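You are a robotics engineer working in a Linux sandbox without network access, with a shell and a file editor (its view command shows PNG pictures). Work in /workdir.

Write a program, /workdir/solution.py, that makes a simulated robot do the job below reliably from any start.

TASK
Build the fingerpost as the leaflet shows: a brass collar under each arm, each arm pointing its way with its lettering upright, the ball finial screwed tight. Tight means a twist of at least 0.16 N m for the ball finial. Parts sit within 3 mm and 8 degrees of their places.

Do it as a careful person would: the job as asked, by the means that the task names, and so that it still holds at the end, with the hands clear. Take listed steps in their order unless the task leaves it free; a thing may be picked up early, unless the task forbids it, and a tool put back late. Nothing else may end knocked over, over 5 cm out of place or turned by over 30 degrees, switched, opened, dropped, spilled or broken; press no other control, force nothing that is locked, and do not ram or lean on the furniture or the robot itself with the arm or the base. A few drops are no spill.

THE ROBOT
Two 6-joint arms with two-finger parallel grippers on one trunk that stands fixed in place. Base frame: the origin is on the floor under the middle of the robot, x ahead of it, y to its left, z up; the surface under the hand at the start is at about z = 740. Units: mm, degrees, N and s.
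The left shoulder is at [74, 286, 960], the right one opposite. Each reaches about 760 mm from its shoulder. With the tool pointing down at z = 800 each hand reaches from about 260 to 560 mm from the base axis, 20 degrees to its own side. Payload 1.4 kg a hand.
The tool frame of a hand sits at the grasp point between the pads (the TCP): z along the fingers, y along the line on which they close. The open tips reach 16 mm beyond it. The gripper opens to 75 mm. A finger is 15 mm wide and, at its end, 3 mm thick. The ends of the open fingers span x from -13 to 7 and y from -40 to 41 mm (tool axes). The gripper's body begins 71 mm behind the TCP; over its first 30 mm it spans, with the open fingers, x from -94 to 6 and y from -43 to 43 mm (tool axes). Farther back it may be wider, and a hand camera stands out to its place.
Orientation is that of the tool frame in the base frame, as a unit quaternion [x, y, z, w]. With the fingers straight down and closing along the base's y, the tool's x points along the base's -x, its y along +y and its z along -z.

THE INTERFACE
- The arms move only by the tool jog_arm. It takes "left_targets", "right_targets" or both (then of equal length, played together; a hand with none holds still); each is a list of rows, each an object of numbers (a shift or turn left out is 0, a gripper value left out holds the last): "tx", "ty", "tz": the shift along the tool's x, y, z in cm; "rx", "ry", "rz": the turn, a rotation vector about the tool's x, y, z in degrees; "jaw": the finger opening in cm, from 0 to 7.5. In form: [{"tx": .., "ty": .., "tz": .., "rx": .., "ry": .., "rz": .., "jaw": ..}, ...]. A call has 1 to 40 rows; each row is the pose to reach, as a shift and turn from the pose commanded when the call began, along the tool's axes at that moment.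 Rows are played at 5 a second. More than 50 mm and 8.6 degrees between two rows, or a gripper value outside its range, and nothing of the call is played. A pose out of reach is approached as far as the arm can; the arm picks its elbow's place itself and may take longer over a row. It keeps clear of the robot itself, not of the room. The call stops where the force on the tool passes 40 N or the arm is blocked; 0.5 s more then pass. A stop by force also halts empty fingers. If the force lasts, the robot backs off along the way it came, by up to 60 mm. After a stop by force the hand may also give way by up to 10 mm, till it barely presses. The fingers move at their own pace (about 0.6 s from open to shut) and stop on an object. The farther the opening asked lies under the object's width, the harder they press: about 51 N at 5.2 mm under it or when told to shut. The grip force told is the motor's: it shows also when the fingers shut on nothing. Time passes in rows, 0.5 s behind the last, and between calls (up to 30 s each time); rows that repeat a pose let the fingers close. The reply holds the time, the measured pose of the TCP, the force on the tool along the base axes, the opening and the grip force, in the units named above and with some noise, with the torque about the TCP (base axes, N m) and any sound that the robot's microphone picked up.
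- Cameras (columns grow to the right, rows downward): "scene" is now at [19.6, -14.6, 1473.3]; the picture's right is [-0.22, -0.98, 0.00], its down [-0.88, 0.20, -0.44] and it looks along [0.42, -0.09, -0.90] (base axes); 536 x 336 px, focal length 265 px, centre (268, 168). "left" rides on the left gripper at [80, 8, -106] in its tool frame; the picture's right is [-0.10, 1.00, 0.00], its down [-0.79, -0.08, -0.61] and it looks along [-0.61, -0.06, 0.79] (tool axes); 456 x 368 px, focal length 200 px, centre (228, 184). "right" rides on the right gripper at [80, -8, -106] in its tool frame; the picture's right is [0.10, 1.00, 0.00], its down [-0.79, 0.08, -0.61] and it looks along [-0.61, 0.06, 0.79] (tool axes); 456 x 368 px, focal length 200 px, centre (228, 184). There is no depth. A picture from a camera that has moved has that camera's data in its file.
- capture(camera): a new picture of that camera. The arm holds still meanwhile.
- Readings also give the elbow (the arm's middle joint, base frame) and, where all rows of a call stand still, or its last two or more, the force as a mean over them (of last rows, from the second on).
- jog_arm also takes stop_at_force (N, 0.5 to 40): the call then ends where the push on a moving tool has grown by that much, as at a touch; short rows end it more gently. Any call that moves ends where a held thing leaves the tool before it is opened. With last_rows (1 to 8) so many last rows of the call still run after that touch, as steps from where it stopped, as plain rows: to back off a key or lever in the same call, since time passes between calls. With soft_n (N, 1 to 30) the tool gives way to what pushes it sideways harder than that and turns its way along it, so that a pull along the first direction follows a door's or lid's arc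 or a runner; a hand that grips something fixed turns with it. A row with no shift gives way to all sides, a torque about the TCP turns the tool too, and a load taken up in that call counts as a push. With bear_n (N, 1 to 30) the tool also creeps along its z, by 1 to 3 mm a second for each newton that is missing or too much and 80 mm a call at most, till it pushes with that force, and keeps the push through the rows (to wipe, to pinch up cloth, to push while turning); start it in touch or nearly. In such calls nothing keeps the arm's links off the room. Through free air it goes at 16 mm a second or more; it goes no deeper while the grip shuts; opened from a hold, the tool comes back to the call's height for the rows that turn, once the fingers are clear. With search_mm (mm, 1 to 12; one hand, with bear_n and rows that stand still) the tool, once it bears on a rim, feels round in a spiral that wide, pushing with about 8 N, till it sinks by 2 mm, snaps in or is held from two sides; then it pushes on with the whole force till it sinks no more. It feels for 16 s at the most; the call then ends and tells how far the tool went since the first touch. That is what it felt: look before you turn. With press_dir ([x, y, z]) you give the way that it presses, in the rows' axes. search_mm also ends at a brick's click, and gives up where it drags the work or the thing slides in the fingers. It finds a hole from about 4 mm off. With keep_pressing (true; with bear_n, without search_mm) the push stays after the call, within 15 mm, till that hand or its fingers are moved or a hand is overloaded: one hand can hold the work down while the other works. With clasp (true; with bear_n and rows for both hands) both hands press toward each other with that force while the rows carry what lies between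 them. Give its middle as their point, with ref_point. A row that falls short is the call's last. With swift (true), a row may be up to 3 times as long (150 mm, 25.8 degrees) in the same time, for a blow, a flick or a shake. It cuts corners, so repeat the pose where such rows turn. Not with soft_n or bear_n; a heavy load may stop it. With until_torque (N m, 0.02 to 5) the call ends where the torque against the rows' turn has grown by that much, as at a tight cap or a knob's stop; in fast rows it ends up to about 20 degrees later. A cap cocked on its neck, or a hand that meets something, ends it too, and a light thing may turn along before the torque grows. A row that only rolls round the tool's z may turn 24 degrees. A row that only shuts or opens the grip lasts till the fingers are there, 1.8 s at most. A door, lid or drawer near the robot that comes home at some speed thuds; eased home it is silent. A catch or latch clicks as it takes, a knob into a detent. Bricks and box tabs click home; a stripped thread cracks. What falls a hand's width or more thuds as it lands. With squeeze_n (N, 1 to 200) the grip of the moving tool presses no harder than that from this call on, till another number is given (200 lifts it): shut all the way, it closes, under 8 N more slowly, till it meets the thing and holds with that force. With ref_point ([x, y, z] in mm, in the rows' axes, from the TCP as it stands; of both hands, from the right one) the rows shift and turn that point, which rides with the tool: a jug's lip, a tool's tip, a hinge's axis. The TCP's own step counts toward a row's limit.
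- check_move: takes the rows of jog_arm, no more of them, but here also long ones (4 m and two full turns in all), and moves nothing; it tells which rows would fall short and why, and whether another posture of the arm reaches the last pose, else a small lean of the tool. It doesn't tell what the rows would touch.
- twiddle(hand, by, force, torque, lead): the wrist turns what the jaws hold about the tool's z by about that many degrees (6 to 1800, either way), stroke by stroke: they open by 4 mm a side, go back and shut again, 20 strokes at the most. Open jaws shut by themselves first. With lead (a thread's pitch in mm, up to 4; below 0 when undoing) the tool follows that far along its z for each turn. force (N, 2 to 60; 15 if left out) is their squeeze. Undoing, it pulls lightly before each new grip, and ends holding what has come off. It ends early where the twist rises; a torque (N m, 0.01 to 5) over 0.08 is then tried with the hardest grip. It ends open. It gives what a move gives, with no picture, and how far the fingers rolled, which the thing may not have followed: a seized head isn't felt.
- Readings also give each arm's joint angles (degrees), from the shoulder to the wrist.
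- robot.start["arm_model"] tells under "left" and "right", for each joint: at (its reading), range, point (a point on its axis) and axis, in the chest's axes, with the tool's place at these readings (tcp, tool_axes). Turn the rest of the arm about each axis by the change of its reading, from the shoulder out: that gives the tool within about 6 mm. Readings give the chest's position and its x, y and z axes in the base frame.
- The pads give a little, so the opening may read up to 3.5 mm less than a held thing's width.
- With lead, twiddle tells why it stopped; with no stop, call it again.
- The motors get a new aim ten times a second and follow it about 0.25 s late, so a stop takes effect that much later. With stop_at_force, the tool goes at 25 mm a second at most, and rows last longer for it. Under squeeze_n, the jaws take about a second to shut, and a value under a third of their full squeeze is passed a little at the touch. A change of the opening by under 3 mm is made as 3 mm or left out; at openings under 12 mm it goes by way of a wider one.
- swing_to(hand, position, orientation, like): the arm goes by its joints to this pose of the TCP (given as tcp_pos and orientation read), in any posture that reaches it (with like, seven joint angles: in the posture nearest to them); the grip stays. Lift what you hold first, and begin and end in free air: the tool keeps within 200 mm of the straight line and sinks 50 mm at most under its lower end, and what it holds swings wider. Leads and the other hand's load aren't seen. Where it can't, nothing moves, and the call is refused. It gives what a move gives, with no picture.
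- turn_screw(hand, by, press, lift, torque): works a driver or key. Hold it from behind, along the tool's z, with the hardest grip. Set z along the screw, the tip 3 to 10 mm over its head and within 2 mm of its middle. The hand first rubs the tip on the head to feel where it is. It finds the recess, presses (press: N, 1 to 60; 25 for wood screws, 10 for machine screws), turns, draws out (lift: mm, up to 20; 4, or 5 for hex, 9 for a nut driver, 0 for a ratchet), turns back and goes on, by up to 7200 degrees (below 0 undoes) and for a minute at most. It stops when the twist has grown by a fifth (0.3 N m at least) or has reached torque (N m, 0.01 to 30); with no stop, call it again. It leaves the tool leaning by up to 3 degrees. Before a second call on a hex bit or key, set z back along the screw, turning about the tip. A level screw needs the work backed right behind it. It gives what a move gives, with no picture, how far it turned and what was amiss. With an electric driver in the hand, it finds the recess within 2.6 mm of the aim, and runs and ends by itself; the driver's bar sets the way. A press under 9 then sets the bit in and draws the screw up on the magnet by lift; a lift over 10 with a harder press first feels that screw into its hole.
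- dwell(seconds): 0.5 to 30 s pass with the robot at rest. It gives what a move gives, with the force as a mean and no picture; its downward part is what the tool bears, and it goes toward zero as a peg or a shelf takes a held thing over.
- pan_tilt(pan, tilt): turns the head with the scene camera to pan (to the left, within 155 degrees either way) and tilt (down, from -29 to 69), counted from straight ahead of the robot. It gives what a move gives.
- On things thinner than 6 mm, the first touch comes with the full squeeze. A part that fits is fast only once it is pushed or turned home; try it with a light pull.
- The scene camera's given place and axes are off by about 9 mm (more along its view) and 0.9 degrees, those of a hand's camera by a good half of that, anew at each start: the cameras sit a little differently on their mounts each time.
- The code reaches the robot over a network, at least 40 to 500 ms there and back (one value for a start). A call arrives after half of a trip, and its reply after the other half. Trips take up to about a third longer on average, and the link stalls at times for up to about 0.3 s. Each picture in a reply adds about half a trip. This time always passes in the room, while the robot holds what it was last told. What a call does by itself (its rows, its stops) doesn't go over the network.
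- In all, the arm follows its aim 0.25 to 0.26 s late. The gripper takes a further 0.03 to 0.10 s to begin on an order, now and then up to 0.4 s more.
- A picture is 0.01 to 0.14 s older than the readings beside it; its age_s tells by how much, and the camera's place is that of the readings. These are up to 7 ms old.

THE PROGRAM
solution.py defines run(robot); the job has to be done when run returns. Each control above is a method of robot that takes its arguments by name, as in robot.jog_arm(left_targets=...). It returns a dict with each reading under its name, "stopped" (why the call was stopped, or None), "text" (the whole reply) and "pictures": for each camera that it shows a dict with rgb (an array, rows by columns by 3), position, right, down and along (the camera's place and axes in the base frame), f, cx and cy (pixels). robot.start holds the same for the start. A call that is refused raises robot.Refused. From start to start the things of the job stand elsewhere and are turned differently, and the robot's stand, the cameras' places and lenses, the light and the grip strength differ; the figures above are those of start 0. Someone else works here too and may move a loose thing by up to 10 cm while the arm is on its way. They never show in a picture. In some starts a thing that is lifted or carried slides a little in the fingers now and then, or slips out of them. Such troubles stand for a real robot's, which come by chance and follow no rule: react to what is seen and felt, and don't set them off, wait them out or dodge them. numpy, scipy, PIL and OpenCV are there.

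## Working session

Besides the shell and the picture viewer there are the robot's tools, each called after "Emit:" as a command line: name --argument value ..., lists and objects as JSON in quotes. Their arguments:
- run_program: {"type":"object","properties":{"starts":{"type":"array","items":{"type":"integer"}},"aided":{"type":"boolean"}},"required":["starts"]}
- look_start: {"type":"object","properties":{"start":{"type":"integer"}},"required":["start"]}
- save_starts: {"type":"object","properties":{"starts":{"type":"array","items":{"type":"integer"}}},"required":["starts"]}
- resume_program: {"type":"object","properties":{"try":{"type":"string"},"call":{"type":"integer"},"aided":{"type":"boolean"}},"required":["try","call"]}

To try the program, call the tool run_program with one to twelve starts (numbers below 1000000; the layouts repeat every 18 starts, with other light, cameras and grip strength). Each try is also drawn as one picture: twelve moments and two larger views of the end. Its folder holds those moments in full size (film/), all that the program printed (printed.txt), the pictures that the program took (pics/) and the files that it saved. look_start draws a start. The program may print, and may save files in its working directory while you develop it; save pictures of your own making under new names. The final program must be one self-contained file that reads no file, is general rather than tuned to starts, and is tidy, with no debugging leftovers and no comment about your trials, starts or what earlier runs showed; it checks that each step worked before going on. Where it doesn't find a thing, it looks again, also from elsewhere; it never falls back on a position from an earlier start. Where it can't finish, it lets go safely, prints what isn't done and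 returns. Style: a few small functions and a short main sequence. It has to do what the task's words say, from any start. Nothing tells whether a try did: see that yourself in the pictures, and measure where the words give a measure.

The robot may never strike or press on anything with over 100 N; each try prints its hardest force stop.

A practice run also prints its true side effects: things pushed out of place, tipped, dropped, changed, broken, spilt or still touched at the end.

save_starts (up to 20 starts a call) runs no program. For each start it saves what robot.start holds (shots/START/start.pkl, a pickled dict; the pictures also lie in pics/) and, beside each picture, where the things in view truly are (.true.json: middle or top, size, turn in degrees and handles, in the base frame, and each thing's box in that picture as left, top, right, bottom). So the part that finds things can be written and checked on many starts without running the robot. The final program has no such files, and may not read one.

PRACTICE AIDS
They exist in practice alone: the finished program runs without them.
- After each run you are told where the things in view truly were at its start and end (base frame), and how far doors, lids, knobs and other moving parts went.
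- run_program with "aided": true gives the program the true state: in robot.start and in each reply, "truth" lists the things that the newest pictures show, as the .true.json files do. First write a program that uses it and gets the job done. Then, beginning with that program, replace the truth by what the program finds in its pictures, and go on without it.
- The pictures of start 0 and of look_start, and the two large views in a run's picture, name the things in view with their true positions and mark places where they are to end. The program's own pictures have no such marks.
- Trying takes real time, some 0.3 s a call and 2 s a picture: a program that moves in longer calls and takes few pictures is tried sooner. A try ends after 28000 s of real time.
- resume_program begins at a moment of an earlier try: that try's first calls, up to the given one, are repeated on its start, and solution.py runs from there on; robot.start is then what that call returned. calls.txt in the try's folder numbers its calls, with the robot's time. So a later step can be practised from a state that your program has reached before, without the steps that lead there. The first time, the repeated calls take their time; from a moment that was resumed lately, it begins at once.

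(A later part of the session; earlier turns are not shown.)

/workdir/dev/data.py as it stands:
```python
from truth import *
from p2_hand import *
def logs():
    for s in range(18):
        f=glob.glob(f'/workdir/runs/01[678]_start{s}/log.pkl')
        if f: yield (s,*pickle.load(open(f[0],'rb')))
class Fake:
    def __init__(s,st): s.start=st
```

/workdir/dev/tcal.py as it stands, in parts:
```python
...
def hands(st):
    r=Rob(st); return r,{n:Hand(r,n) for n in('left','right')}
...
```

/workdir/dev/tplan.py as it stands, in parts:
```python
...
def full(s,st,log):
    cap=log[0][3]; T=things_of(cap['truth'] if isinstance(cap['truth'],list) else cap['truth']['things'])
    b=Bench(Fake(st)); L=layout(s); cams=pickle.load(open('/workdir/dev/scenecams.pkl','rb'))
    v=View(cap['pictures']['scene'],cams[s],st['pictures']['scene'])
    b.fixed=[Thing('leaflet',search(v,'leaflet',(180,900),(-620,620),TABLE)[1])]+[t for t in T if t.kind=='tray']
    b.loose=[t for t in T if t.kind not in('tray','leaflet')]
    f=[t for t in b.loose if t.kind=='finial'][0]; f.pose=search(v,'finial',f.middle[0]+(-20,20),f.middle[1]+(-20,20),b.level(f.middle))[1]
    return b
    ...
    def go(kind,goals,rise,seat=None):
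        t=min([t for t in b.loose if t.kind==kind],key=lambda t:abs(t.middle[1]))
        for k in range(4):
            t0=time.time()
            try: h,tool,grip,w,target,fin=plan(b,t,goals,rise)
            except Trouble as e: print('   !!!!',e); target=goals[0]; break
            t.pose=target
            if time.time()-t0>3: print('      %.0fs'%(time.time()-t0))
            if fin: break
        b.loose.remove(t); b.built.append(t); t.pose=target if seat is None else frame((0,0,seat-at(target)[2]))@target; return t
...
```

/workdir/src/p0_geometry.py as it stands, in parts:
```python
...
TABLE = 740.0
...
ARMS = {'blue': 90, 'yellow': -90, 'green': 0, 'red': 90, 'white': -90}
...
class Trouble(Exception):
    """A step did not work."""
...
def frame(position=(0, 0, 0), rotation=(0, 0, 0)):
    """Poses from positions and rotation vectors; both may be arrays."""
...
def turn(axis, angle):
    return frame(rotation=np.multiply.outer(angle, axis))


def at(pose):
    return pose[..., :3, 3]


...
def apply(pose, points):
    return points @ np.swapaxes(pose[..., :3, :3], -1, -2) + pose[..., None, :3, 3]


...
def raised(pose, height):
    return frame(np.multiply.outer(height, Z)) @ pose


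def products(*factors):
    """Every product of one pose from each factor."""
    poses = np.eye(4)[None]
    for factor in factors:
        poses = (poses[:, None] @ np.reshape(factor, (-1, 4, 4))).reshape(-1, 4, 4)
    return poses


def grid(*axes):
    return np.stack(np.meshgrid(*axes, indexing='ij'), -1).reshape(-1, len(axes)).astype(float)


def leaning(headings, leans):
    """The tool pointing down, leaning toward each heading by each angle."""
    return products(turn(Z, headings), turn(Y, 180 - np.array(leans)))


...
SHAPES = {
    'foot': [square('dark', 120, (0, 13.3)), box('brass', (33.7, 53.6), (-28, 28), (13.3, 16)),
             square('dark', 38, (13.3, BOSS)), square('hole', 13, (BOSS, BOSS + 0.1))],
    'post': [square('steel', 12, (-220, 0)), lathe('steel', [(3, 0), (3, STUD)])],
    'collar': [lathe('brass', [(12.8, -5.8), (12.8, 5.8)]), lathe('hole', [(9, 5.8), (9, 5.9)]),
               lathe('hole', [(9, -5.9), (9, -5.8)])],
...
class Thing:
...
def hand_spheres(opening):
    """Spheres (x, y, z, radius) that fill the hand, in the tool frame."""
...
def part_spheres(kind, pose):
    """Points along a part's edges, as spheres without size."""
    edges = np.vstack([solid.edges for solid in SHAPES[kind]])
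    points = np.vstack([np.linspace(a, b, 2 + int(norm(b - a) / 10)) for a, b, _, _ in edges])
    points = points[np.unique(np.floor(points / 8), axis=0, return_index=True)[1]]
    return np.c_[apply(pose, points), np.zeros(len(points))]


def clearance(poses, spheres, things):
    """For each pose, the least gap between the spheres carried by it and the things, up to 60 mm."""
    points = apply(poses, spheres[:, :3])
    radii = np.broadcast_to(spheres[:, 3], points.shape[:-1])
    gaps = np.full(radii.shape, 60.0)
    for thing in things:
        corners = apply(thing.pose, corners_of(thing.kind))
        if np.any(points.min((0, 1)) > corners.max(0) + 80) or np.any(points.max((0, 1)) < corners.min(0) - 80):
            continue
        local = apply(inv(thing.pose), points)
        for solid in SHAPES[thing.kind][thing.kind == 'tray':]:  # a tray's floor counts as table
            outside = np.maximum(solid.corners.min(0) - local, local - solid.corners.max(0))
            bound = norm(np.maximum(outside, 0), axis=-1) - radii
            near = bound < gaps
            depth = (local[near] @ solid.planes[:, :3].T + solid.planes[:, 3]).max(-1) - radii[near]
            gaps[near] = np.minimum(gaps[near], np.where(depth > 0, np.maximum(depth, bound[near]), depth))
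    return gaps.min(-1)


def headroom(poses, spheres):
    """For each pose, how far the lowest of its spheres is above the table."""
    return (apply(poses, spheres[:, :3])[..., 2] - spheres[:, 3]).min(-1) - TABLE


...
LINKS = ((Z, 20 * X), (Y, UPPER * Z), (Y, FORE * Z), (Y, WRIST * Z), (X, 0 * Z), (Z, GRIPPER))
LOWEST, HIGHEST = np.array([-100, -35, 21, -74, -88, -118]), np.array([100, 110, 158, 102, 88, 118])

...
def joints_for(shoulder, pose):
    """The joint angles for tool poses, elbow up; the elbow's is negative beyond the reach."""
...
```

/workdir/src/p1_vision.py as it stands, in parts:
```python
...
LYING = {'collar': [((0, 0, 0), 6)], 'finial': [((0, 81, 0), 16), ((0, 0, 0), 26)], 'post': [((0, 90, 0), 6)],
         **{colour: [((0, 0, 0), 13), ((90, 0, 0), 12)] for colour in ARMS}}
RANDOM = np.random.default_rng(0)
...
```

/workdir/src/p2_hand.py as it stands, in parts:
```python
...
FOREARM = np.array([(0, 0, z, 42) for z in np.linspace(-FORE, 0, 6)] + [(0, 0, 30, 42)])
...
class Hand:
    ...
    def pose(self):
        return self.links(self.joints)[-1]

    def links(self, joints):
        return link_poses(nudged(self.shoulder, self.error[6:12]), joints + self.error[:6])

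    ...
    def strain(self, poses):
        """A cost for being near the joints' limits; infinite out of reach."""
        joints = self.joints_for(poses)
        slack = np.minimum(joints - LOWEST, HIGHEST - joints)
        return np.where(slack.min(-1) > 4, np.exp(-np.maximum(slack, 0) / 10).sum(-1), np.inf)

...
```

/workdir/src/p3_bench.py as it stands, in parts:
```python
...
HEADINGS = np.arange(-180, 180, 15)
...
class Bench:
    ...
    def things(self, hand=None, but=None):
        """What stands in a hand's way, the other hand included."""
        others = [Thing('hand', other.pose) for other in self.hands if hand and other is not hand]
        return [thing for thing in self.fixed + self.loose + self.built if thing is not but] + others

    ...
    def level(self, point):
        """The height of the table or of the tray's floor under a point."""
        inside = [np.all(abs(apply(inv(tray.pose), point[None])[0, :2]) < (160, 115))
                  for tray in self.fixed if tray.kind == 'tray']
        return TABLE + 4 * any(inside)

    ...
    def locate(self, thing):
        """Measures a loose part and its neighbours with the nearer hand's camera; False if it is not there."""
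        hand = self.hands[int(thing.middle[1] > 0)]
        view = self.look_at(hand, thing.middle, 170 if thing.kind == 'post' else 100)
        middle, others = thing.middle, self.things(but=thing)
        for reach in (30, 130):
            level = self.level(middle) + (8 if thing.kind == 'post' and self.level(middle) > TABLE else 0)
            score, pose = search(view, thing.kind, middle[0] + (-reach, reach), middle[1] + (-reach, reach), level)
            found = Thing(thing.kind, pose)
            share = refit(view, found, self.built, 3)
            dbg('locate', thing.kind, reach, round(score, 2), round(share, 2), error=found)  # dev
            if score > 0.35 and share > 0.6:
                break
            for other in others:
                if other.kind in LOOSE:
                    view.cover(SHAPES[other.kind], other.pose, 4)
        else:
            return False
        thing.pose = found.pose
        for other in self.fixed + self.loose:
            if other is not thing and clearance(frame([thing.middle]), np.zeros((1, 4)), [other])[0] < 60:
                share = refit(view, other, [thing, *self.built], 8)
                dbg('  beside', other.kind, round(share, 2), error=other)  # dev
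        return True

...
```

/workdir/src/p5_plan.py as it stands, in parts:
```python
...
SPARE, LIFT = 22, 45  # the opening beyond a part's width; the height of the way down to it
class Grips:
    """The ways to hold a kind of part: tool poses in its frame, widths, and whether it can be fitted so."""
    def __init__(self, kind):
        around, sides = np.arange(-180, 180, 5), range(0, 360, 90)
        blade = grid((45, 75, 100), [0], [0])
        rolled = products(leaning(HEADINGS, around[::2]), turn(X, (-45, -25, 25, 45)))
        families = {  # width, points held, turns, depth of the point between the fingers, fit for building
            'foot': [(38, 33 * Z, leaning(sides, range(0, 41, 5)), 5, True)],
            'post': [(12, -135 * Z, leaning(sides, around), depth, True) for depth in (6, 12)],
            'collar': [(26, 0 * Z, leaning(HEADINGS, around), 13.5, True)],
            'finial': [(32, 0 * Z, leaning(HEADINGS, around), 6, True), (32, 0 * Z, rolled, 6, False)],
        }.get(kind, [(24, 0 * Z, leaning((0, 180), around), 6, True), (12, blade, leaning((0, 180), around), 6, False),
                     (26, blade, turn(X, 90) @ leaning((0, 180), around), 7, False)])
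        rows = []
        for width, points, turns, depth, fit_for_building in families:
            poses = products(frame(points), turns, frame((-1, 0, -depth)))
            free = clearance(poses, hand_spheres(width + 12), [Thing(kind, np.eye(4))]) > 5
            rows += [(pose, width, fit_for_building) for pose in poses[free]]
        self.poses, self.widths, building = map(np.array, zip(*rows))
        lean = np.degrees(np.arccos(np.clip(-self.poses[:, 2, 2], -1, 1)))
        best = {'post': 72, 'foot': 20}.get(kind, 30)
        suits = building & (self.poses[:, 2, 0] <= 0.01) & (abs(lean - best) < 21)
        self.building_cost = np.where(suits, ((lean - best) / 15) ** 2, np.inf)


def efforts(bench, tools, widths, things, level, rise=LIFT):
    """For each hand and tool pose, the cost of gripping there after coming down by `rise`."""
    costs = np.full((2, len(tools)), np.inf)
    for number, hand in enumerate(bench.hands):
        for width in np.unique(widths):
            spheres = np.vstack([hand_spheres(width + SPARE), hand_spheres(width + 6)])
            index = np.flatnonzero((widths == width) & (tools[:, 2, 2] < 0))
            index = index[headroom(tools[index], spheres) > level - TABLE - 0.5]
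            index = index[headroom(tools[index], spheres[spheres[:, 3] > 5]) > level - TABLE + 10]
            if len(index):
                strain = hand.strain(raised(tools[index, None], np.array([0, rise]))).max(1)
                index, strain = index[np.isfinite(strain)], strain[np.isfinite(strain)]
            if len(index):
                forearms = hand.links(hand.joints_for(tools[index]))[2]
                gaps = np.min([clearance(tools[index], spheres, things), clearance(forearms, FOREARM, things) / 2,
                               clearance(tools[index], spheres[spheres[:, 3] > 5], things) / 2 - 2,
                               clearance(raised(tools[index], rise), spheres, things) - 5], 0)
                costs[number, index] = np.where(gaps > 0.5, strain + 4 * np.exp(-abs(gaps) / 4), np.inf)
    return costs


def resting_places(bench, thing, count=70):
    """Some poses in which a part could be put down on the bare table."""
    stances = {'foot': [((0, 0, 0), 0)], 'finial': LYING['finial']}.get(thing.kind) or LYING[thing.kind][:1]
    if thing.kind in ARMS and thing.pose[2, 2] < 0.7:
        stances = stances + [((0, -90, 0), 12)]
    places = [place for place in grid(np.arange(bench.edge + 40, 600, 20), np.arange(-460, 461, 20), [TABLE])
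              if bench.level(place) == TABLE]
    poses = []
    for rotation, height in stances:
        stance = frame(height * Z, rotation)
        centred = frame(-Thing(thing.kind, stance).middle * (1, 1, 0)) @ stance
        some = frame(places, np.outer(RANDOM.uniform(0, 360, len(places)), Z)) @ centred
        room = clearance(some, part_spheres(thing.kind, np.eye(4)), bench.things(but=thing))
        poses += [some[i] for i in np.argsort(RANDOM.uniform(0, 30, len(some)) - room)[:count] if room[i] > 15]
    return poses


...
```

```bash
cd /workdir/src; python - <<'E'
s=open('p5_plan.py').read()
s=s.replace("leaning(HEADINGS, around[::2]), turn(X, (-45, -25, 25, 45)))","leaning(HEADINGS[::2], around[::3]), turn(X, (-45, -25, 25, 45)))")
s=s.replace("'finial': [(32, 0 * Z, leaning(HEADINGS, around), 6, True)","'finial': [(32, 0 * Z, leaning(HEADINGS, around[::2]), 6, True)")
s=s.replace("count=70","count=40")
old=s[s.index("    for number, hand in enumerate(bench.hands):"):s.index("    return costs\n")]
new='''    for width in np.unique(widths):
        spheres = np.vstack([hand_spheres(width + 6), hand_spheres(width + SPARE)])
        tips, body = spheres[spheres[:, 3] <= 5], hand_spheres(width + SPARE)[spheres[len(spheres) // 2:, 3] > 5]
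        above = np.flatnonzero((widths == width) & (tools[:, 2, 2] < 0))
        above = above[headroom(tools[above], body) > level - TABLE + 10]
        above = above[headroom(tools[above], tips) > level - TABLE - 0.5]
        for number, hand in enumerate(bench.hands if len(above) else ()):
            strain = hand.strain(raised(tools[above, None], np.array([0, rise]))).max(1)
            index, strain = above[np.isfinite(strain)], strain[np.isfinite(strain)]
            if len(index):
                forearms = hand.links(hand.joints_for(tools[index]))[2]
                gaps = np.min([clearance(tools[index], tips, things), clearance(tools[index], body, things) / 2 - 2,
                               clearance(raised(tools[index], rise), body, things) / 2 - 2,
                               clearance(forearms, FOREARM, things) / 2], 0)
                costs[number, index] = np.where(gaps > 0.5, strain + 4 * np.exp(-abs(gaps) / 4), np.inf)
'''
s=s.replace(old,new)
s=s.replace('''        spheres = np.vstack([hand_spheres(width + 6), hand_spheres(width + SPARE)])
        tips, body = spheres[spheres[:, 3] <= 5], hand_spheres(width + SPARE)[spheres[len(spheres) // 2:, 3] > 5]
''','''        narrow, wide = hand_spheres(width + 6), hand_spheres(width + SPARE)
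        tips, body = np.vstack([narrow[narrow[:, 3] < 5], wide[wide[:, 3] < 5]]), wide[wide[:, 3] >= 5]
''')
open('p5_plan.py','w').write(s)
s=open('p0_geometry.py').read()
old=s[s.index('''    """For each pose, the least gap'''):s.index("def headroom")]
new='''    """For each pose, the least gap between the spheres carried by it and the things, up to 40 mm."""
    points = apply(poses, spheres[:, :3]).reshape(-1, 3)
    radii, gaps = np.tile(spheres[:, 3], len(poses)), np.full(len(points), 40.0)
    lowest, highest = (points.min(0) - radii.max() - 40, points.max(0) + radii.max() + 40)
    for thing in things:
        for solid in SHAPES[thing.kind][thing.kind == 'tray':]:  # a tray's floor counts as table
            corners = apply(thing.pose, solid.corners)
            if np.any(corners.min(0) > highest) or np.any(corners.max(0) < lowest):
                continue
            local = apply(inv(thing.pose), points)
            outside = np.maximum(np.maximum(solid.corners.min(0) - local, local - solid.corners.max(0)), 0)
            bound = np.sqrt(np.einsum('ij,ij->i', outside, outside)) - radii
            near = bound < gaps
            depth = (local[near] @ solid.planes[:, :3].T + solid.planes[:, 3]).max(-1) - radii[near]
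            gaps[near] = np.minimum(gaps[near], np.where(depth > 0, np.maximum(depth, bound[near]), depth))
    return gaps.reshape(len(poses), -1).min(1)


'''
s=s.replace(old,new)
open('p0_geometry.py','w').write(s)
s=open('p3_bench.py').read()
s=s.replace("clearance(frame([thing.middle]), np.zeros((1, 4)), [other])[0] < 60","clearance(frame([thing.middle]), np.array([(0, 0, 0, 50)]), [other])[0] < 40")
open('p3_bench.py','w').write(s)
E
cd ../dev; export OMP_NUM_THREADS=1; (python tplan.py 1 2 3 4 5 6 7 8 > /tmp/a.txt &  python tplan.py 9 10 11 12 13 15 16 17 > /tmp/b.txt; wait); cat /tmp/a.txt /tmp/b.txt | grep -E "start|stage|!!!|s$|cost ([5-9]|[0-9][0-9])\." | cut -c1-130
```

```text
start 1 leaflet [596.7 129.2 740. ] 8.0
    plan blue hand 1 cost 5.3 skew 0 w 12 stage [296.5 122.4 753. ] q [-1.8 38.1 92.8 48.9  0.  92.2] [-13.8  36.2  97.6  46.1   0
    plan green hand 1 cost 5.3 skew 0 w 12 stage [390.4 188.5 753. ] q [ 10.7  50.2  68.2  59.9 -15.1 -84.1] [-20.9  47.4  75.2  4
    plan red hand 1 cost 5.3 skew 0 w 12 stage [273.4 126.5 753. ] q [ -0.9  20.4 124.2  35.3   0.   93.1] [-15.3  34.1 101.5  44.
   !!!! no way to take the finial part
start 2 leaflet [ 630.4 -198.1  740. ] 3.0
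    plan finial hand 0 cost 8.8 skew 0 w 32 stage [ 486. -205.  756.] q [-13.7  50.9  69.2  46.2   3.5 -71.2] [  5.7  58.6  55.3  
      5s
start 3 leaflet [ 732.4 -186.2  740. ] 22.0
   !!!! no way to take the green part
    plan finial hand 0 cost 10.4 skew 0 w 32 stage [ 459.5 -165.   756. ] q [-14.2  68.6  33.9  56.2  14.4  61.2] [22.3 38.1 93.3 
      5s
start 4 leaflet [701.4 -53.5 740. ] -1.0
    plan green hand 1 cost 9.0 skew 29 w 12 stage [504.5 -37.4 753. ] q [-21.2  73.7  29.8  62.6 -45.5 -94.6] [-23.5  68.1  40.   
    plan finial hand 0 cost 7.3 skew 0 w 32 stage [ 498. -120.  766.] q [-19.7  46.4  86.4   7.5 -20.7 -41.2] [  5.8  51.1  83.5  
      5s
start 5 leaflet [658.2 124.6 740. ] 3.0
    plan yellow hand 1 cost 5.4 skew 0 w 12 stage [269.4 119.  753. ] q [ -4.1  13.  135.7  31.2   0.1  85.9] [-58.1  39.8  89.8  
    plan green hand 1 cost 5.3 skew 0 w 24 stage [240.1 -32.5 753. ] q [ -6.7  58.6  56.3  39.9 -16.9 -32. ] [-55.4  32.4 104.8  2
    plan white hand 1 cost 5.4 skew 0 w 12 stage [447.2 195.6 753. ] q [  6.9  30.4 105.2  45.5   9.8  97. ] [-24.4  51.5  67.   5
   !!!! no way to take the finial part
start 6 leaflet [744.1 -75.7 740. ] 4.0
    plan green hand 1 cost 11.9 skew 0 w 24 stage [ 324.  -200.3  753. ] q [-14.   75.2  29.   38.3 -26.8 -30.8] [-70.9  68.5  38.
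    plan green hand 0 cost 5.5 skew 0 w 12 stage [ 558.2 -187.4  753. ] q [14.3 42.6 84.6 47.8  0.9 14. ] [ 27.3  57.3  56.   67.3
start 9 leaflet [727.4  55.4 740. ] -1.0
    plan collar hand 0 cost 10.6 skew 0 w 26 stage [ 488. -120.  746.] q [  21.8   78.4   28.2   64.8   33.7 -104.8] [  5.5  65.5 
    plan green hand 1 cost 8.3 skew 0 w 24 stage [498.6  78.2 753. ] q [ -1.2  70.2  40.2  27.9 -18.8 -20. ] [-17.5  48.8  80.6  2
   !!!! no way to take the finial part
start 10 leaflet [708.4  88.  740. ] -4.0
   !!!! no way to take the finial part
start 11 leaflet [745.1  43.4 740. ] 2.0
   !!!! no way to take the collar part
    plan yellow hand 1 cost 5.3 skew 0 w 12 stage [383.2 148.2 753. ] q [ -0.1  26.4 112.2  41.3  10.   89.9] [-16.5  50.3  69.5  
    plan green hand 1 cost 5.3 skew 0 w 12 stage [579.7 146.  753. ] q [-20.2  63.3  51.   42.2 -39.2 -55.9] [-27.7  37.4 107.5  -
   !!!! no way to take the finial part
start 12 leaflet [723.  155.8 740. ] -2.0
   !!!! no way to take the collar part
    plan blue hand 1 cost 5.6 skew 0 w 12 stage [360.1 145.6 753. ] q [ 5.1 64.1 42.6 73.2 -0.1 90.1] [ -9.5  47.2  76.7  56.    0
    plan green hand 1 cost 7.1 skew 16 w 12 stage [373.6 137.2 753. ] q [ 5.2 67.1 37.4 63.4 -0.1 90.2] [-13.4  54.4  62.6  62.9  
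    plan red hand 1 cost 5.3 skew 0 w 12 stage [314.8 134.5 753. ] q [ 5.  39.7 89.8 50.3 -0.1 90. ] [-14.9  42.8  85.1  52.    0.
   !!!! no way to take the finial part
start 13 leaflet [750.3 122.2 740. ] -5.0
    plan green hand 1 cost 7.2 skew 16 w 12 stage [642.3 149.1 753. ] q [30.5 69.1 39.9 41.9 37.2 59.7] [-24.6  45.9  89.7   4.5 -
   !!!! no way to take the finial part
start 15 leaflet [670.4 145.  740. ] -6.0
    plan yellow hand 1 cost 5.5 skew 0 w 12 stage [288.5 143.7 753. ] q [  1.1  23.5 126.2  28.8 -15.   95.3] [ -6.2  44.5  87.5  
    plan green hand 1 cost 19.9 skew 42 w 12 stage [465.7 212.4 753. ] q [ 18.1  77.   32.3  22.6 -30.5 -68.8] [-12.2  41.9  95.3 
    plan white hand 1 cost 5.8 skew 0 w 12 stage [409.2 197.2 753. ] q [  8.4  38.7  90.8  51.5   4.7 102.4] [-22.4  58.8  53.1  6
    plan finial hand 0 cost 5.1 skew 0 w 32 stage [ 311.3 -463.3  756. ] q [  6.5  71.6  35.8  33.9 -23.4  -8.8] [-50.6  26.5 121.
      4s
start 16 leaflet [667.7 192.3 740. ] 13.0
   !!!! no way to take the collar part
    plan blue hand 1 cost 5.5 skew 0 w 12 stage [502.8   1.9 753. ] q [  6.4  44.1  82.1  43.9 -28.6 -70. ] [-21.   61.4  49.   63
    plan green hand 1 cost 7.4 skew 0 w 12 stage [454.5 192.4 753. ] q [  4.2  58.5  53.1  59.6 -23.6 -69. ] [-14.6  42.   87.6  2
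    plan red hand 1 cost 5.6 skew 0 w 12 stage [329.3 258.9 753. ] q [ 30.1  41.5  89.4  55.5   7.  -48.5] [  -8.8   25.   122.   
    plan finial hand 0 cost 6.7 skew 0 w 32 stage [ 349.2 -443.3  756. ] q [  2.5  68.8  34.2  66.6   9.3 -53.9] [-15.6  25.2 119.
      4s
start 17 leaflet [729.8 -99.9 740. ] -13.0
    plan green hand 1 cost 8.4 skew 9 w 24 final [385.   0. 932.] q [-4.2 62.3 54.  33.9 36.4 72. ] [-34.4  20.7  80.1  53.4  32.6
    plan finial hand 0 cost 4.8 skew 0 w 32 stage [596. -80. 766.] q [ 5.7 58.3 62.9 21.5 25.4 12. ] [  9.2  69.4  45.2  44.5 -33.
      4sTraceback (most recent call last):
  File "/workdir/dev/tplan.py", line 32, in <module>
    r=max(z+6+3,top+6-55); go('collar',products(frame((0,0,r-TABLE))@foot.pose,twins('collar')),top+30-r,z+6)
                           ~~^^^^^^^^^^^^^^^^^^^^^^^^^^^^^^^^^^^^^^^^^^^^^^^^^^^^^^^^^^^^^^^^^^^^^^^^^^^^^^^^
  File "/workdir/dev/tplan.py", line 18, in go
    t=min([t for t in b.loose if t.kind==kind],key=lambda t:abs(t.middle[1]))
ValueError: min() iterable argument is empty
```

```bash
cd /workdir/dev; export OMP_NUM_THREADS=1; cat > t.py <<'E'
from tplan import *
for s,st,log in logs():
    b=full(s,st,log)
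    for t in b.loose:
        if t.kind not in('collar','finial','green'): continue
        g=Grips(t.kind); th=b.things(but=t); tools=t.pose@g.poses
        c=efforts(b,tools,g.widths,th,b.level(t.middle)); c0=efforts(b,tools,g.widths,[],b.level(t.middle))
        gap=[(round(clearance(t.pose[None],part_spheres(t.kind,np.eye(4)),[u])[0]),u.kind) for u in th]
        if c.min()>1.5 or t.kind=='finial': print(s,t.kind,at(t.pose),'z',t.pose[:3,2],'lvl',b.level(t.middle),'cost %.1f (%d) free %.1f (%d)'%(c.min(),np.isfinite(c).sum(),c0.min(),np.isfinite(c0).sum()),sorted(gap)[:2])
E
python t.py
```

```text
0 finial [ 508.7 -480.6  760. ] z [-0.8  0.6  0.2] lvl 744.0 cost 0.5 (15) free 0.0 (15) [(9, 'tray'), (40, 'blue')]
1 finial [ 657.4 -212.7  756. ] z [-0.1  1.   0.2] lvl 740.0 cost inf (0) free inf (0) [(40, 'blue'), (40, 'collar')]
2 finial [ 520.3 -466.   760. ] z [0.3 0.9 0.2] lvl 744.0 cost 2.0 (5) free 0.1 (45) [(7, 'tray'), (40, 'blue')]
3 green [747.8 298.7 753. ] z [0. 0. 1.] lvl 740.0 cost inf (0) free inf (0) [(40, 'blue'), (40, 'collar')]
3 finial [ 623.7 -446.1  760. ] z [ 0.  -1.   0.2] lvl 744.0 cost 3.4 (2) free 0.2 (3) [(6, 'tray'), (40, 'blue')]
4 green [643.2 221.1 753. ] z [0. 0. 1.] lvl 740.0 cost inf (0) free inf (0) [(26, 'tray'), (40, 'blue')]
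4 finial [ 567.8 -444.9  760. ] z [-1.  -0.   0.2] lvl 744.0 cost 2.4 (2) free 0.0 (11) [(1, 'tray'), (40, 'blue')]
5 finial [ 575.4 -340.8  756. ] z [0.1 1.  0.2] lvl 740.0 cost inf (0) free 0.1 (16) [(12, 'tray'), (40, 'blue')]
6 green [689.  203.1 753. ] z [0. 0. 1.] lvl 740.0 cost 3.2 (1) free 0.6 (1) [(30, 'tray'), (40, 'blue')]
6 finial [ 746.2 -319.9  756. ] z [-1.   0.1  0.2] lvl 740.0 cost inf (0) free inf (0) [(21, 'leaflet'), (40, 'blue')]
7 finial [ 574.1 -396.6  760. ] z [ 0.7 -0.7  0.2] lvl 744.0 cost inf (0) free 0.0 (12) [(5, 'tray'), (40, 'blue')]
9 green [695.  328.1 753. ] z [0. 0. 1.] lvl 740.0 cost inf (0) free 0.2 (1) [(31, 'tray'), (40, 'blue')]
9 collar [ 632. -220.  746.] z [0. 0. 1.] lvl 740.0 cost 3.8 (2) free 0.1 (34) [(7, 'tray'), (40, 'blue')]
9 finial [ 771.2 -315.2  756. ] z [-0.7 -0.7  0.2] lvl 740.0 cost inf (0) free inf (0) [(40, 'blue'), (40, 'collar')]
10 finial [ 753.3 -255.8  756. ] z [ 0.6 -0.8  0.2] lvl 740.0 cost inf (0) free inf (0) [(40, 'blue'), (40, 'collar')]
11 collar [ 636. -172.  746.] z [0. 0. 1.] lvl 740.0 cost inf (0) free 0.1 (26) [(5, 'tray'), (40, 'blue')]
11 finial [ 716.  -259.5  756. ] z [-0.3  1.   0.2] lvl 740.0 cost inf (0) free inf (0) [(40, 'blue'), (40, 'collar')]
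12 green [602.9 494.8 757. ] z [0. 0. 1.] lvl 744.0 cost inf (0) free inf (0) [(27, 'tray'), (34, 'blue')]
12 finial [ 688.4 -186.9  756. ] z [ 0.1 -1.   0.2] lvl 740.0 cost inf (0) free inf (0) [(25, 'tray'), (40, 'blue')]
13 green [685.4 469.  753. ] z [0. 0. 1.] lvl 740.0 cost inf (0) free inf (0) [(5, 'tray'), (40, 'blue')]
13 finial [ 628.3 -347.9  760. ] z [ 0.6 -0.8  0.2] lvl 744.0 cost inf (0) free 0.1 (7) [(2, 'tray'), (40, 'blue')]
14 green [755.2 394.4 753. ] z [0. 0. 1.] lvl 740.0 cost inf (0) free inf (0) [(40, 'blue'), (40, 'collar')]
14 finial [ 641.3 -274.8  760. ] z [-0.2  1.   0.2] lvl 744.0 cost 2.6 (2) free 0.2 (2) [(8, 'tray'), (40, 'blue')]
15 green [708.3 486.3 753. ] z [0. 0. 1.] lvl 740.0 cost inf (0) free inf (0) [(40, 'blue'), (40, 'collar')]
15 finial [ 671.8 -167.8  756. ] z [-0.6 -0.8  0.2] lvl 740.0 cost 0.7 (1) free 0.3 (1) [(40, 'blue'), (40, 'collar')]
16 green [546.7 323.  757. ] z [0. 0. 1.] lvl 744.0 cost 2.3 (15) free 0.1 (69) [(11, 'tray'), (40, 'blue')]
16 finial [ 591.1 -341.1  760. ] z [-0.7 -0.7  0.2] lvl 744.0 cost 1.8 (6) free 0.1 (12) [(1, 'tray'), (40, 'blue')]
17 green [637.1 189.8 753. ] z [0. 0. 1.] lvl 740.0 cost inf (0) free inf (0) [(27, 'tray'), (40, 'blue')]
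17 finial [ 630.8 -309.1  756. ] z [-0.7  0.7  0.2] lvl 740.0 cost 0.2 (7) free 0.1 (8) [(18, 'tray'), (35, 'leaflet')]
```

```bash
cd /workdir/src; cat > p5_plan.py <<'E'
from p4_calibrate import *
# ---------------------------------------------------------------- choosing grips

SPARE, LIFT = 22, 45  # the opening beyond a part's width; the height of the way down to it


class Grips:
    """The ways to hold a part: tool poses in its frame, openings, and the costs of taking and of fitting it so."""

    def __init__(self, kind):
        around, sides = np.arange(-180, 180, 5), range(0, 360, 90)
        blade, across = grid((45, 75, 100), [0], [0]), leaning((0, 180), around)
        families = {  # width, points held, turns, depth of the point between the fingers, fit for building
            'foot': [(38, 33 * Z, leaning(sides, range(0, 41, 5)), 5, True)],
            'post': [(12, -135 * Z, leaning(sides, around), depth, True) for depth in (6, 12)],
            'collar': [(26, 0 * Z, leaning(HEADINGS, around), 13.5, True)],
            'finial': [(32, 0 * Z, leaning(HEADINGS, around), 6, True)],
        }.get(kind, [(24, 0 * Z, across, 6, True), (12, blade, across, 6, False),
                     (26, blade, turn(X, 90) @ across, 7, False)])
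        rows = [(pad, depth, width + SPARE, building) for width, points, turns, depth, building in families
                for pad in products(frame(points), turns)]
        self.pads, self.depths, self.openings, building = map(np.array, zip(*rows))
        self.kind, self.poses = kind, self.pads @ frame(-X - np.outer(self.depths, Z))
        self.taking = np.where(self.fitting(self.poses, self.openings), 0, np.inf)
        lean = np.degrees(np.arccos(np.clip(-self.poses[:, 2, 2], -1, 1)))
        best = {'post': 72, 'foot': 20}.get(kind, 30)
        suits = building & (self.poses[:, 2, 0] <= 0.01) & (abs(lean - best) < 21)
        self.building = np.where(suits, self.taking + ((lean - best) / 15) ** 2, np.inf)

    def fitting(self, poses, openings):
        """Which grips keep the hand clear of the part itself."""
        return clearance(poses, hand_spheres(openings.max()), [Thing(self.kind, np.eye(4))]) > 5

    def add_awkward(self, pose, efforts_at, count=40000):
        """Adds grips askew, at the very tips or with little play, for a part that can't be taken otherwise."""
        index = RANDOM.choice(np.flatnonzero((pose @ self.poses)[:, 2, 2] < -0.45), count)
        turns = RANDOM.normal(0, 1, (count, 3)) * (20, 4, 20)
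        depths, narrow = RANDOM.uniform(self.depths[index], 13.5), RANDOM.integers(0, 2, count)
        heights = RANDOM.uniform(0, 5 * (self.kind in ARMS), count)
        tools = raised(pose @ self.pads[index] @ frame(rotation=turns) @ frame(-X - np.outer(depths, Z)), heights)
        skews = (norm(turns[:, ::2], axis=1) / 14) ** 2 * (self.kind != 'finial')
        costs = skews + (depths - self.depths[index]) ** 2 / 25 + 2 * narrow
        openings, poses = self.openings[index] - 10 * narrow, inv(pose) @ tools
        totals = costs + efforts_at(tools, openings).min(0)
        best = np.argsort(totals)[:min(250, np.isfinite(totals).sum())]
        best = best[self.fitting(poses[best], openings[best])] if len(best) else best
        self.poses, self.openings = np.vstack([self.poses, poses[best]]), np.append(self.openings, openings[best])
        self.taking, self.building = np.append(self.taking, costs[best]), np.append(self.building, best + np.inf)


def efforts(bench, tools, openings, things, level=TABLE, rise=LIFT):
    """For each hand and tool pose, the cost of gripping there after coming down by `rise`."""
    costs = np.full((2, len(tools)), np.inf)
    for opening in np.unique(openings):
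        narrow, wide = hand_spheres(opening - 12), hand_spheres(opening)
        tips, body = np.vstack([narrow[narrow[:, 3] < 5], wide[wide[:, 3] < 5]]), wide[wide[:, 3] >= 5]
        above = np.flatnonzero((openings == opening) & (tools[:, 2, 2] < 0))
        above = above[headroom(tools[above], body) > level - TABLE + 5]
        above = above[headroom(tools[above], tips) > level - TABLE - 0.5]
        for number, hand in enumerate(bench.hands if len(above) else ()):
            strain = hand.strain(raised(tools[above, None], np.array([0, rise]))).max(1)
            index, strain = above[np.isfinite(strain)], strain[np.isfinite(strain)]
            if len(index):
                forearms = hand.links(hand.joints_for(tools[index]))[2]
                wider = np.min([clearance(tools[index], body, things), clearance(forearms, FOREARM, things),
                                clearance(raised(tools[index], rise), body, things),
                                2 * (headroom(tools[index], body) + TABLE - level)], 0)
                gaps = np.minimum(clearance(tools[index], tips, things), wider / 2 - 1)
                costs[number, index] = np.where(gaps > 0.5, strain + 5 * np.exp(-abs(gaps) / 3), np.inf)
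    return costs


def resting_places(bench, thing, count=40):
    """Some poses in which a part could be put down on the bare table."""
    stances = {'foot': [((0, 0, 0), 0)], 'finial': LYING['finial']}.get(thing.kind) or LYING[thing.kind][:1]
    if thing.kind in ARMS and thing.pose[2, 2] < 0.7:
        stances = stances + [((0, -90, 0), 12)]
    places = [place for place in grid(np.arange(bench.edge + 70, 580, 20), np.arange(-460, 461, 20), [TABLE])
              if bench.level(place) == TABLE]
    poses = []
    for rotation, height in stances:
        stance = frame(height * Z, rotation)
        centred = frame(-Thing(thing.kind, stance).middle * (1, 1, 0)) @ stance
        some = frame(places, np.outer(RANDOM.uniform(0, 360, len(places)), Z)) @ centred
        room = clearance(some, part_spheres(thing.kind, np.eye(4)), bench.things(but=thing))
        poses += [some[i] for i in np.argsort(RANDOM.uniform(0, 20, len(some)) - room)[:count] if room[i] > 15]
    return poses


def plan(bench, thing, goals, rise):
    """The next move on a part's way to a goal: hand, grip, opening, target, and whether that is the goal.

    Where no grip suits both ends, the way leads by resting places on the table.
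    """
    grips, things = Grips(thing.kind), bench.things(but=thing)

    def efforts_here(tools, openings):
        return efforts(bench, tools, openings, things, bench.level(thing.middle))

    def costs_at(poses, extra, rise=LIFT):
        costs, usable = np.full((len(poses), 2, len(extra)), np.inf), np.isfinite(extra)
        for cost, pose in zip(costs, poses):
            tools = pose @ grips.poses[usable]
            cost[:, usable] = extra[usable] + efforts(bench, tools, grips.openings[usable], things, rise=rise)
        return costs

    taking = grips.taking + efforts_here(thing.pose @ grips.poses, grips.openings)
    if taking.min() > 2 or thing.kind == 'finial' and thing.pose[2, 2] < 0.7:
        grips.add_awkward(thing.pose, efforts_here)
        taking = grips.taking + efforts_here(thing.pose @ grips.poses, grips.openings)
    targets, costs = list(goals), costs_at(goals, grips.building, rise)
    if np.min(taking + costs) > 7:
        rests = resting_places(bench, thing)
        staging, onward = costs_at(rests, grips.taking / 10), costs.min(0)
        for _ in range(2):
            via_rests = staging + (5 + (staging + onward).min((1, 2)))[:, None, None]
            onward = np.minimum(onward, via_rests.min(0))
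        targets, costs = targets + rests, np.concatenate([costs, via_rests])
    if not np.isfinite(np.min(taking + costs)):
        raise Trouble(f'no way to take the {thing.kind} part')
    target, hand, grip = np.unravel_index(np.argmin(taking + costs), costs.shape)
    dbg('plan', thing.kind, 'hand', hand, 'cost %.1f' % np.min(taking + costs), 'take %.1f/%.1f' % (taking[hand, grip], grips.taking[grip]), 'w', grips.openings[grip], 'final' if target < len(goals) else 'stage', at(targets[target]), 'q', bench.hands[hand].joints_for(thing.pose @ grips.poses[grip]).round(), bench.hands[hand].joints_for(targets[target] @ grips.poses[grip]).round())  # dev
    return bench.hands[hand], grips.poses[grip], grips.openings[grip], targets[target], target < len(goals)
E
sed -i 's/np.array(\[-100, -35, 21, -74, -88, -118\])/np.array([-100, -35, 14, -74, -88, -118])/' p0_geometry.py
sed -i 's|np.exp(-np.maximum(slack, 0) / 10).sum(-1)|3 * np.exp(-np.maximum(slack, 0) / 8).sum(-1)|' p2_hand.py
cd ../dev; sed -i 's/h,tool,grip,w,target,fin=/h,grip,w,target,fin=/; s/^        t=min(\[t for t in b.loose if t.kind==kind\]/        if kind not in [t.kind for t in b.loose]: return\n&/' tplan.py
export OMP_NUM_THREADS=1; (python tplan.py 0 1 2 3 4 5 6 7 8 > /tmp/a.txt &  python tplan.py 9 10 11 12 13 14 15 16 17 > /tmp/b.txt; wait); cat /tmp/a.txt /tmp/b.txt | grep -E "^start|stage|!!!|[0-9][0-9]s$|cost ([5-9]|[0-9][0-9])\." | cut -c1-150
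```

```text
start 0 leaflet [608. -91. 740.] -7.0
    plan finial hand 0 cost 5.4 take 0.2/0.1 w 54 stage [ 289. -200.  766.] q [-20.  39. 108. -16.  14.  30.] [ -2.  38. 108.  55. -23.  64.]
start 1 leaflet [597.1 127.9 740. ] 8.0
    plan blue hand 1 cost 5.9 take 0.1/0.0 w 34 stage [260.5  91.3 753. ] q [ -6.  40.  93.  48. -10.  88.] [-19.  42.  91.  54.   8. -48.]
    plan green hand 1 cost 5.8 take 0.1/0.0 w 34 stage [400.3 151.5 753. ] q [ 11.  50.  68.  60. -15. -84.] [-13.  47.  76.  46. -10. -41.]
    plan red hand 1 cost 6.0 take 0.2/0.0 w 34 stage [333.6 151.3 753. ] q [ -1.  20. 124.  35.   0.  93.] [-17.  50.  72.  58.   0. -25.]
    plan finial hand 0 cost 6.0 take 0.3/0.1 w 54 stage [ 532. -100.  766.] q [17. 70. 39. 44. 43. 69.] [  8.  54.  80.  24. -34.  98.]
start 2 leaflet [ 630.8 -198.   740. ] 3.0
    plan finial hand 0 cost 6.3 take 1.0/0.5 w 54 stage [ 536. -220.  766.] q [ -2.  54.  85.  20.  39. -93.] [ 16.  39. 108. -17.  13. -17.]
start 3 leaflet [ 731.1 -185.9  740. ] 22.0
    plan green hand 1 cost 7.6 take 1.6/0.6 w 46 stage [ 450.1 -124.2  753. ] q [  1.  79.  26.  24.   0. -10.] [-54.  56.  71.  12. -33. -43.]
    plan finial hand 0 cost 8.0 take 1.0/0.3 w 54 stage [ 384.  -140.5  756. ] q [-10.  67.  39.  56.   1. -87.] [29. 51. 70. 69. 14. 36.]
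start 4 leaflet [701.2 -58.2 740. ] 0.0
    plan green hand 1 cost 8.1 take 2.0/1.2 w 34 stage [505.2  98.9 753. ] q [-14.  70.  32.  64.  25.  92.] [-34.  54.  66.  33.  11.  52.]
    plan finial hand 0 cost 6.4 take 1.0/0.5 w 54 stage [ 468. -160.  766.] q [-12.  45.  96. -11.   8. -17.] [  0.  53.  78.  54. -35.  94.]
start 5 leaflet [651.7 120.3 740. ] 3.0
    plan yellow hand 1 cost 6.0 take 0.2/0.0 w 34 stage [ 343.5 -136.3  753. ] q [ 22.  13. 133.  28. -14. -67.] [-59.  53.  63.  49.  -4. -20.]
    plan green hand 1 cost 6.5 take 0.1/0.0 w 46 stage [511.3  81.3 753. ] q [ -8.  56.  64.  31. -20. -32.] [-19.  58.  58.  55.  34.  74.]
    plan white hand 1 cost 6.4 take 0.3/0.0 w 46 stage [469.6 158.5 753. ] q [  9.  33. 106.  39. -10. 100.] [-27.  60.  55.  71.  -8.  55.]
    plan finial hand 0 cost 9.1 take 2.5/0.1 w 54 stage [297. 165. 756.] q [-13.  56.  62.  42. -38. -54.] [63. 45. 89.  4.  1. 10.]
start 6 leaflet [744.6 -77.8 740. ] 5.0
    plan green hand 1 cost 8.6 take 1.5/0.0 w 46 stage [513.2 -64.4 753. ] q [-14.  75.  29.  38. -27. -31.] [-34.  59.  63.  19.  26.  27.]
    plan finial hand 0 cost 6.5 take 1.1/0.4 w 54 stage [ 453. -180.  766.] q [  0.  78.  27.  24.   2. -23.] [ -0.  40. 101.  25. -28.  80.]
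start 7 leaflet [702.7  18.9 740. ] -15.0
    plan red hand 1 cost 5.8 take 0.1/0.0 w 34 stage [289.8 110.2 753. ] q [ -4.  30. 108.  42.   0.  86.] [-24.  44.  82.  53.   0. -34.]
    plan finial hand 0 cost 9.6 take 2.0/0.1 w 54 stage [ 548.8 -124.9  756. ] q [ -11.   53.   64.   51.  -15. -109.] [ 25.  57.  57.  47.   5. -43.]
start 9 leaflet [727.4  55.4 740. ] -1.0
    plan green hand 1 cost 8.7 take 1.1/0.0 w 46 stage [502.   56.8 753. ] q [ -1.  75.  27.  41. -17. -21.] [-22.  49.  78.  25.  31.  45.]
    plan finial hand 0 cost 16.9 take 8.1/3.9 w 44 stage [ 398.6 -185.   756. ] q [ -2.  84.  18.  26. -12. -48.] [  4.  28. 135. -16. -44. -85.]
start 10 leaflet [708.   87.4 740. ] -3.0
    plan finial hand 0 cost 10.7 take 2.0/0.6 w 54 stage [ 349.8 -124.7  756. ] q [ 5. 81. 22. 26. 13. 29.] [ 50.  28. 123.  14.  49.  90.]
start 11 leaflet [744.6  43.4 740. ] 2.0
    plan collar hand 0 cost 10.9 take 4.4/0.3 w 48 stage [ 511. -120.  746.] q [  2.  78.  24.  66. -23. 103.] [  9.  50.  82.  35. -23. 107.]
    plan yellow hand 1 cost 5.8 take 0.1/0.0 w 34 stage [333.9 125.3 753. ] q [ -6.  28. 112.  40.   0.  84.] [-19.  50.  72.  58.   0. -33.]
    plan green hand 1 cost 5.9 take 0.1/0.0 w 34 stage [447.1 178.4 753. ] q [-20.  63.  51.  42. -39. -56.] [-41.  25. 129.  -1. -37. -51.]
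    plan finial hand 0 cost 7.5 take 1.6/0.4 w 54 stage [ 511. -100.  766.] q [10. 75. 34. 30. 38. 58.] [  7.  53.  82.  25. -38.  86.]
start 12 leaflet [720.9 164.  740. ] -4.0
   !!!! no way to take the collar part
    plan blue hand 1 cost 6.2 take 0.5/0.0 w 34 stage [346.5 131.2 753. ] q [ 5. 64. 43. 73. -0. 90.] [-13.  47.  76.  56.   0. -43.]
    plan green hand 1 cost 7.0 take 0.9/0.5 w 46 stage [456.7 114.  753. ] q [ 13.  68.  38.  55. -38. -73.] [-25.  34. 113.  -9.  -2. -15.]
    plan red hand 1 cost 5.9 take 0.2/0.0 w 34 stage [391.3 238.6 753. ] q [ 7. 39. 90. 51.  5. 92.] [-29.  41.  88.  48.   5.  54.]
    plan finial hand 0 cost 7.3 take 1.6/0.2 w 54 stage [ 396.6 -444.8  756. ] q [  5.  75.  28.  43. -31. -56.] [-35.  28. 121.   7. -38. -74.]
start 13 leaflet [752.6 122.9 740. ] -4.0
    plan green hand 1 cost 6.8 take 1.0/0.7 w 34 stage [601.7  85.2 753. ] q [30. 70. 36. 47. 34. 64.] [-20.  40. 100.  -3.   0.  14.]
    plan finial hand 0 cost 11.0 take 1.0/0.5 w 54 stage [554.4 -15.  756. ] q [ 0. 61. 52. 47. 30. 85.] [ 23.  73.  28.  57. -30. -20.]
start 14 leaflet [766.1  40.9 740. ] -9.0
    plan blue hand 1 cost 6.1 take 0.3/0.0 w 34 stage [364.3 121.5 753. ] q [ 4. 59. 55. 66. -5. 94.] [-10.  50.  72.  61.   4. -50.]
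    plan green hand 1 cost 10.9 take 4.8/4.4 w 34 stage [598.6 272.  753. ] q [ -4.  75.  33.  30. -29. -61.] [ -8.  37. 115. -22.  -2. -34.]
    plan red hand 1 cost 6.2 take 0.3/0.0 w 46 stage [422.  238.6 753. ] q [ 37.  55.  64.  67.   7. -53.] [  2.  37. 100.  42.  10. -95.]
    plan finial hand 0 cost 6.3 take 1.2/0.4 w 54 stage [ 529. -460.  766.] q [ 17.  74.  39.  48.  39. -91.] [-9. 48. 77. 31. 38. 43.]
start 15 leaflet [670.6 146.1 740. ] -6.0
    plan yellow hand 1 cost 6.3 take 0.1/0.0 w 34 stage [351.6 258.6 753. ] q [ 38.  37. 100.  52.  11. -48.] [ -6.  30. 116.  34.  15. -89.]
    plan green hand 1 cost 13.5 take 7.2/6.2 w 34 stage [510.2 161.9 753. ] q [ 18.  80.  24.  32. -29. -61.] [-6. 61. 60. 29. 43. 14.]
    plan white hand 1 cost 6.4 take 0.3/0.0 w 34 stage [348.1 224.5 753. ] q [ 4. 39. 93. 47. -5. 98.] [ -4.  53.  67.  65.   2. -19.]
    plan finial hand 0 cost 5.6 take 0.3/0.1 w 54 stage [ 545. -440.  766.] q [ 10.  68.  41.  34. -16. -43.] [-34.  67.  53.  59. -43.  91.]
start 16 leaflet [669.  189.7 740. ] 13.0
   !!!! no way to take the collar part
    plan blue hand 1 cost 6.1 take 0.3/0.0 w 34 stage [291.5  91.2 753. ] q [ -3.  45.  84.  48. -15.  99.] [-17.  50.  76.  64.  11. -45.]
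    plan green hand 1 cost 7.4 take 1.6/0.9 w 34 stage [364.9 150.3 753. ] q [ 12.  54.  60.  52.  -2. -64.] [-19.  40.  89.  42.  10. -10.]
    plan red hand 1 cost 6.3 take 0.4/0.0 w 34 stage [313.3 128.2 753. ] q [ -2.  29. 118.  29. -20. 100.] [ -9.  55.  68.  72.  13. -39.]
    plan finial hand 0 cost 6.3 take 1.0/0.2 w 54 stage [ 423. -460.  766.] q [ -9.  46.  94.  -8. -25. -41.] [ -6.  55.  71.  64.  32. -54.]
start 17 leaflet [ 732.2 -103.5  740. ] -12.0
    plan green hand 1 cost 7.9 take 2.0/1.6 w 34 stage [ 386.5 -121.   753. ] q [-14.  68.  39.  48.  28.  74.] [-59.  60.  55.  28.   2.  31.]
    plan finial hand 0 cost 5.4 take 0.1/0.0 w 54 stage [ 466. -160.  766.] q [ 8. 61. 60. 23. 37. 23.] [  2.  44.  94.  32. -29.  94.]
```

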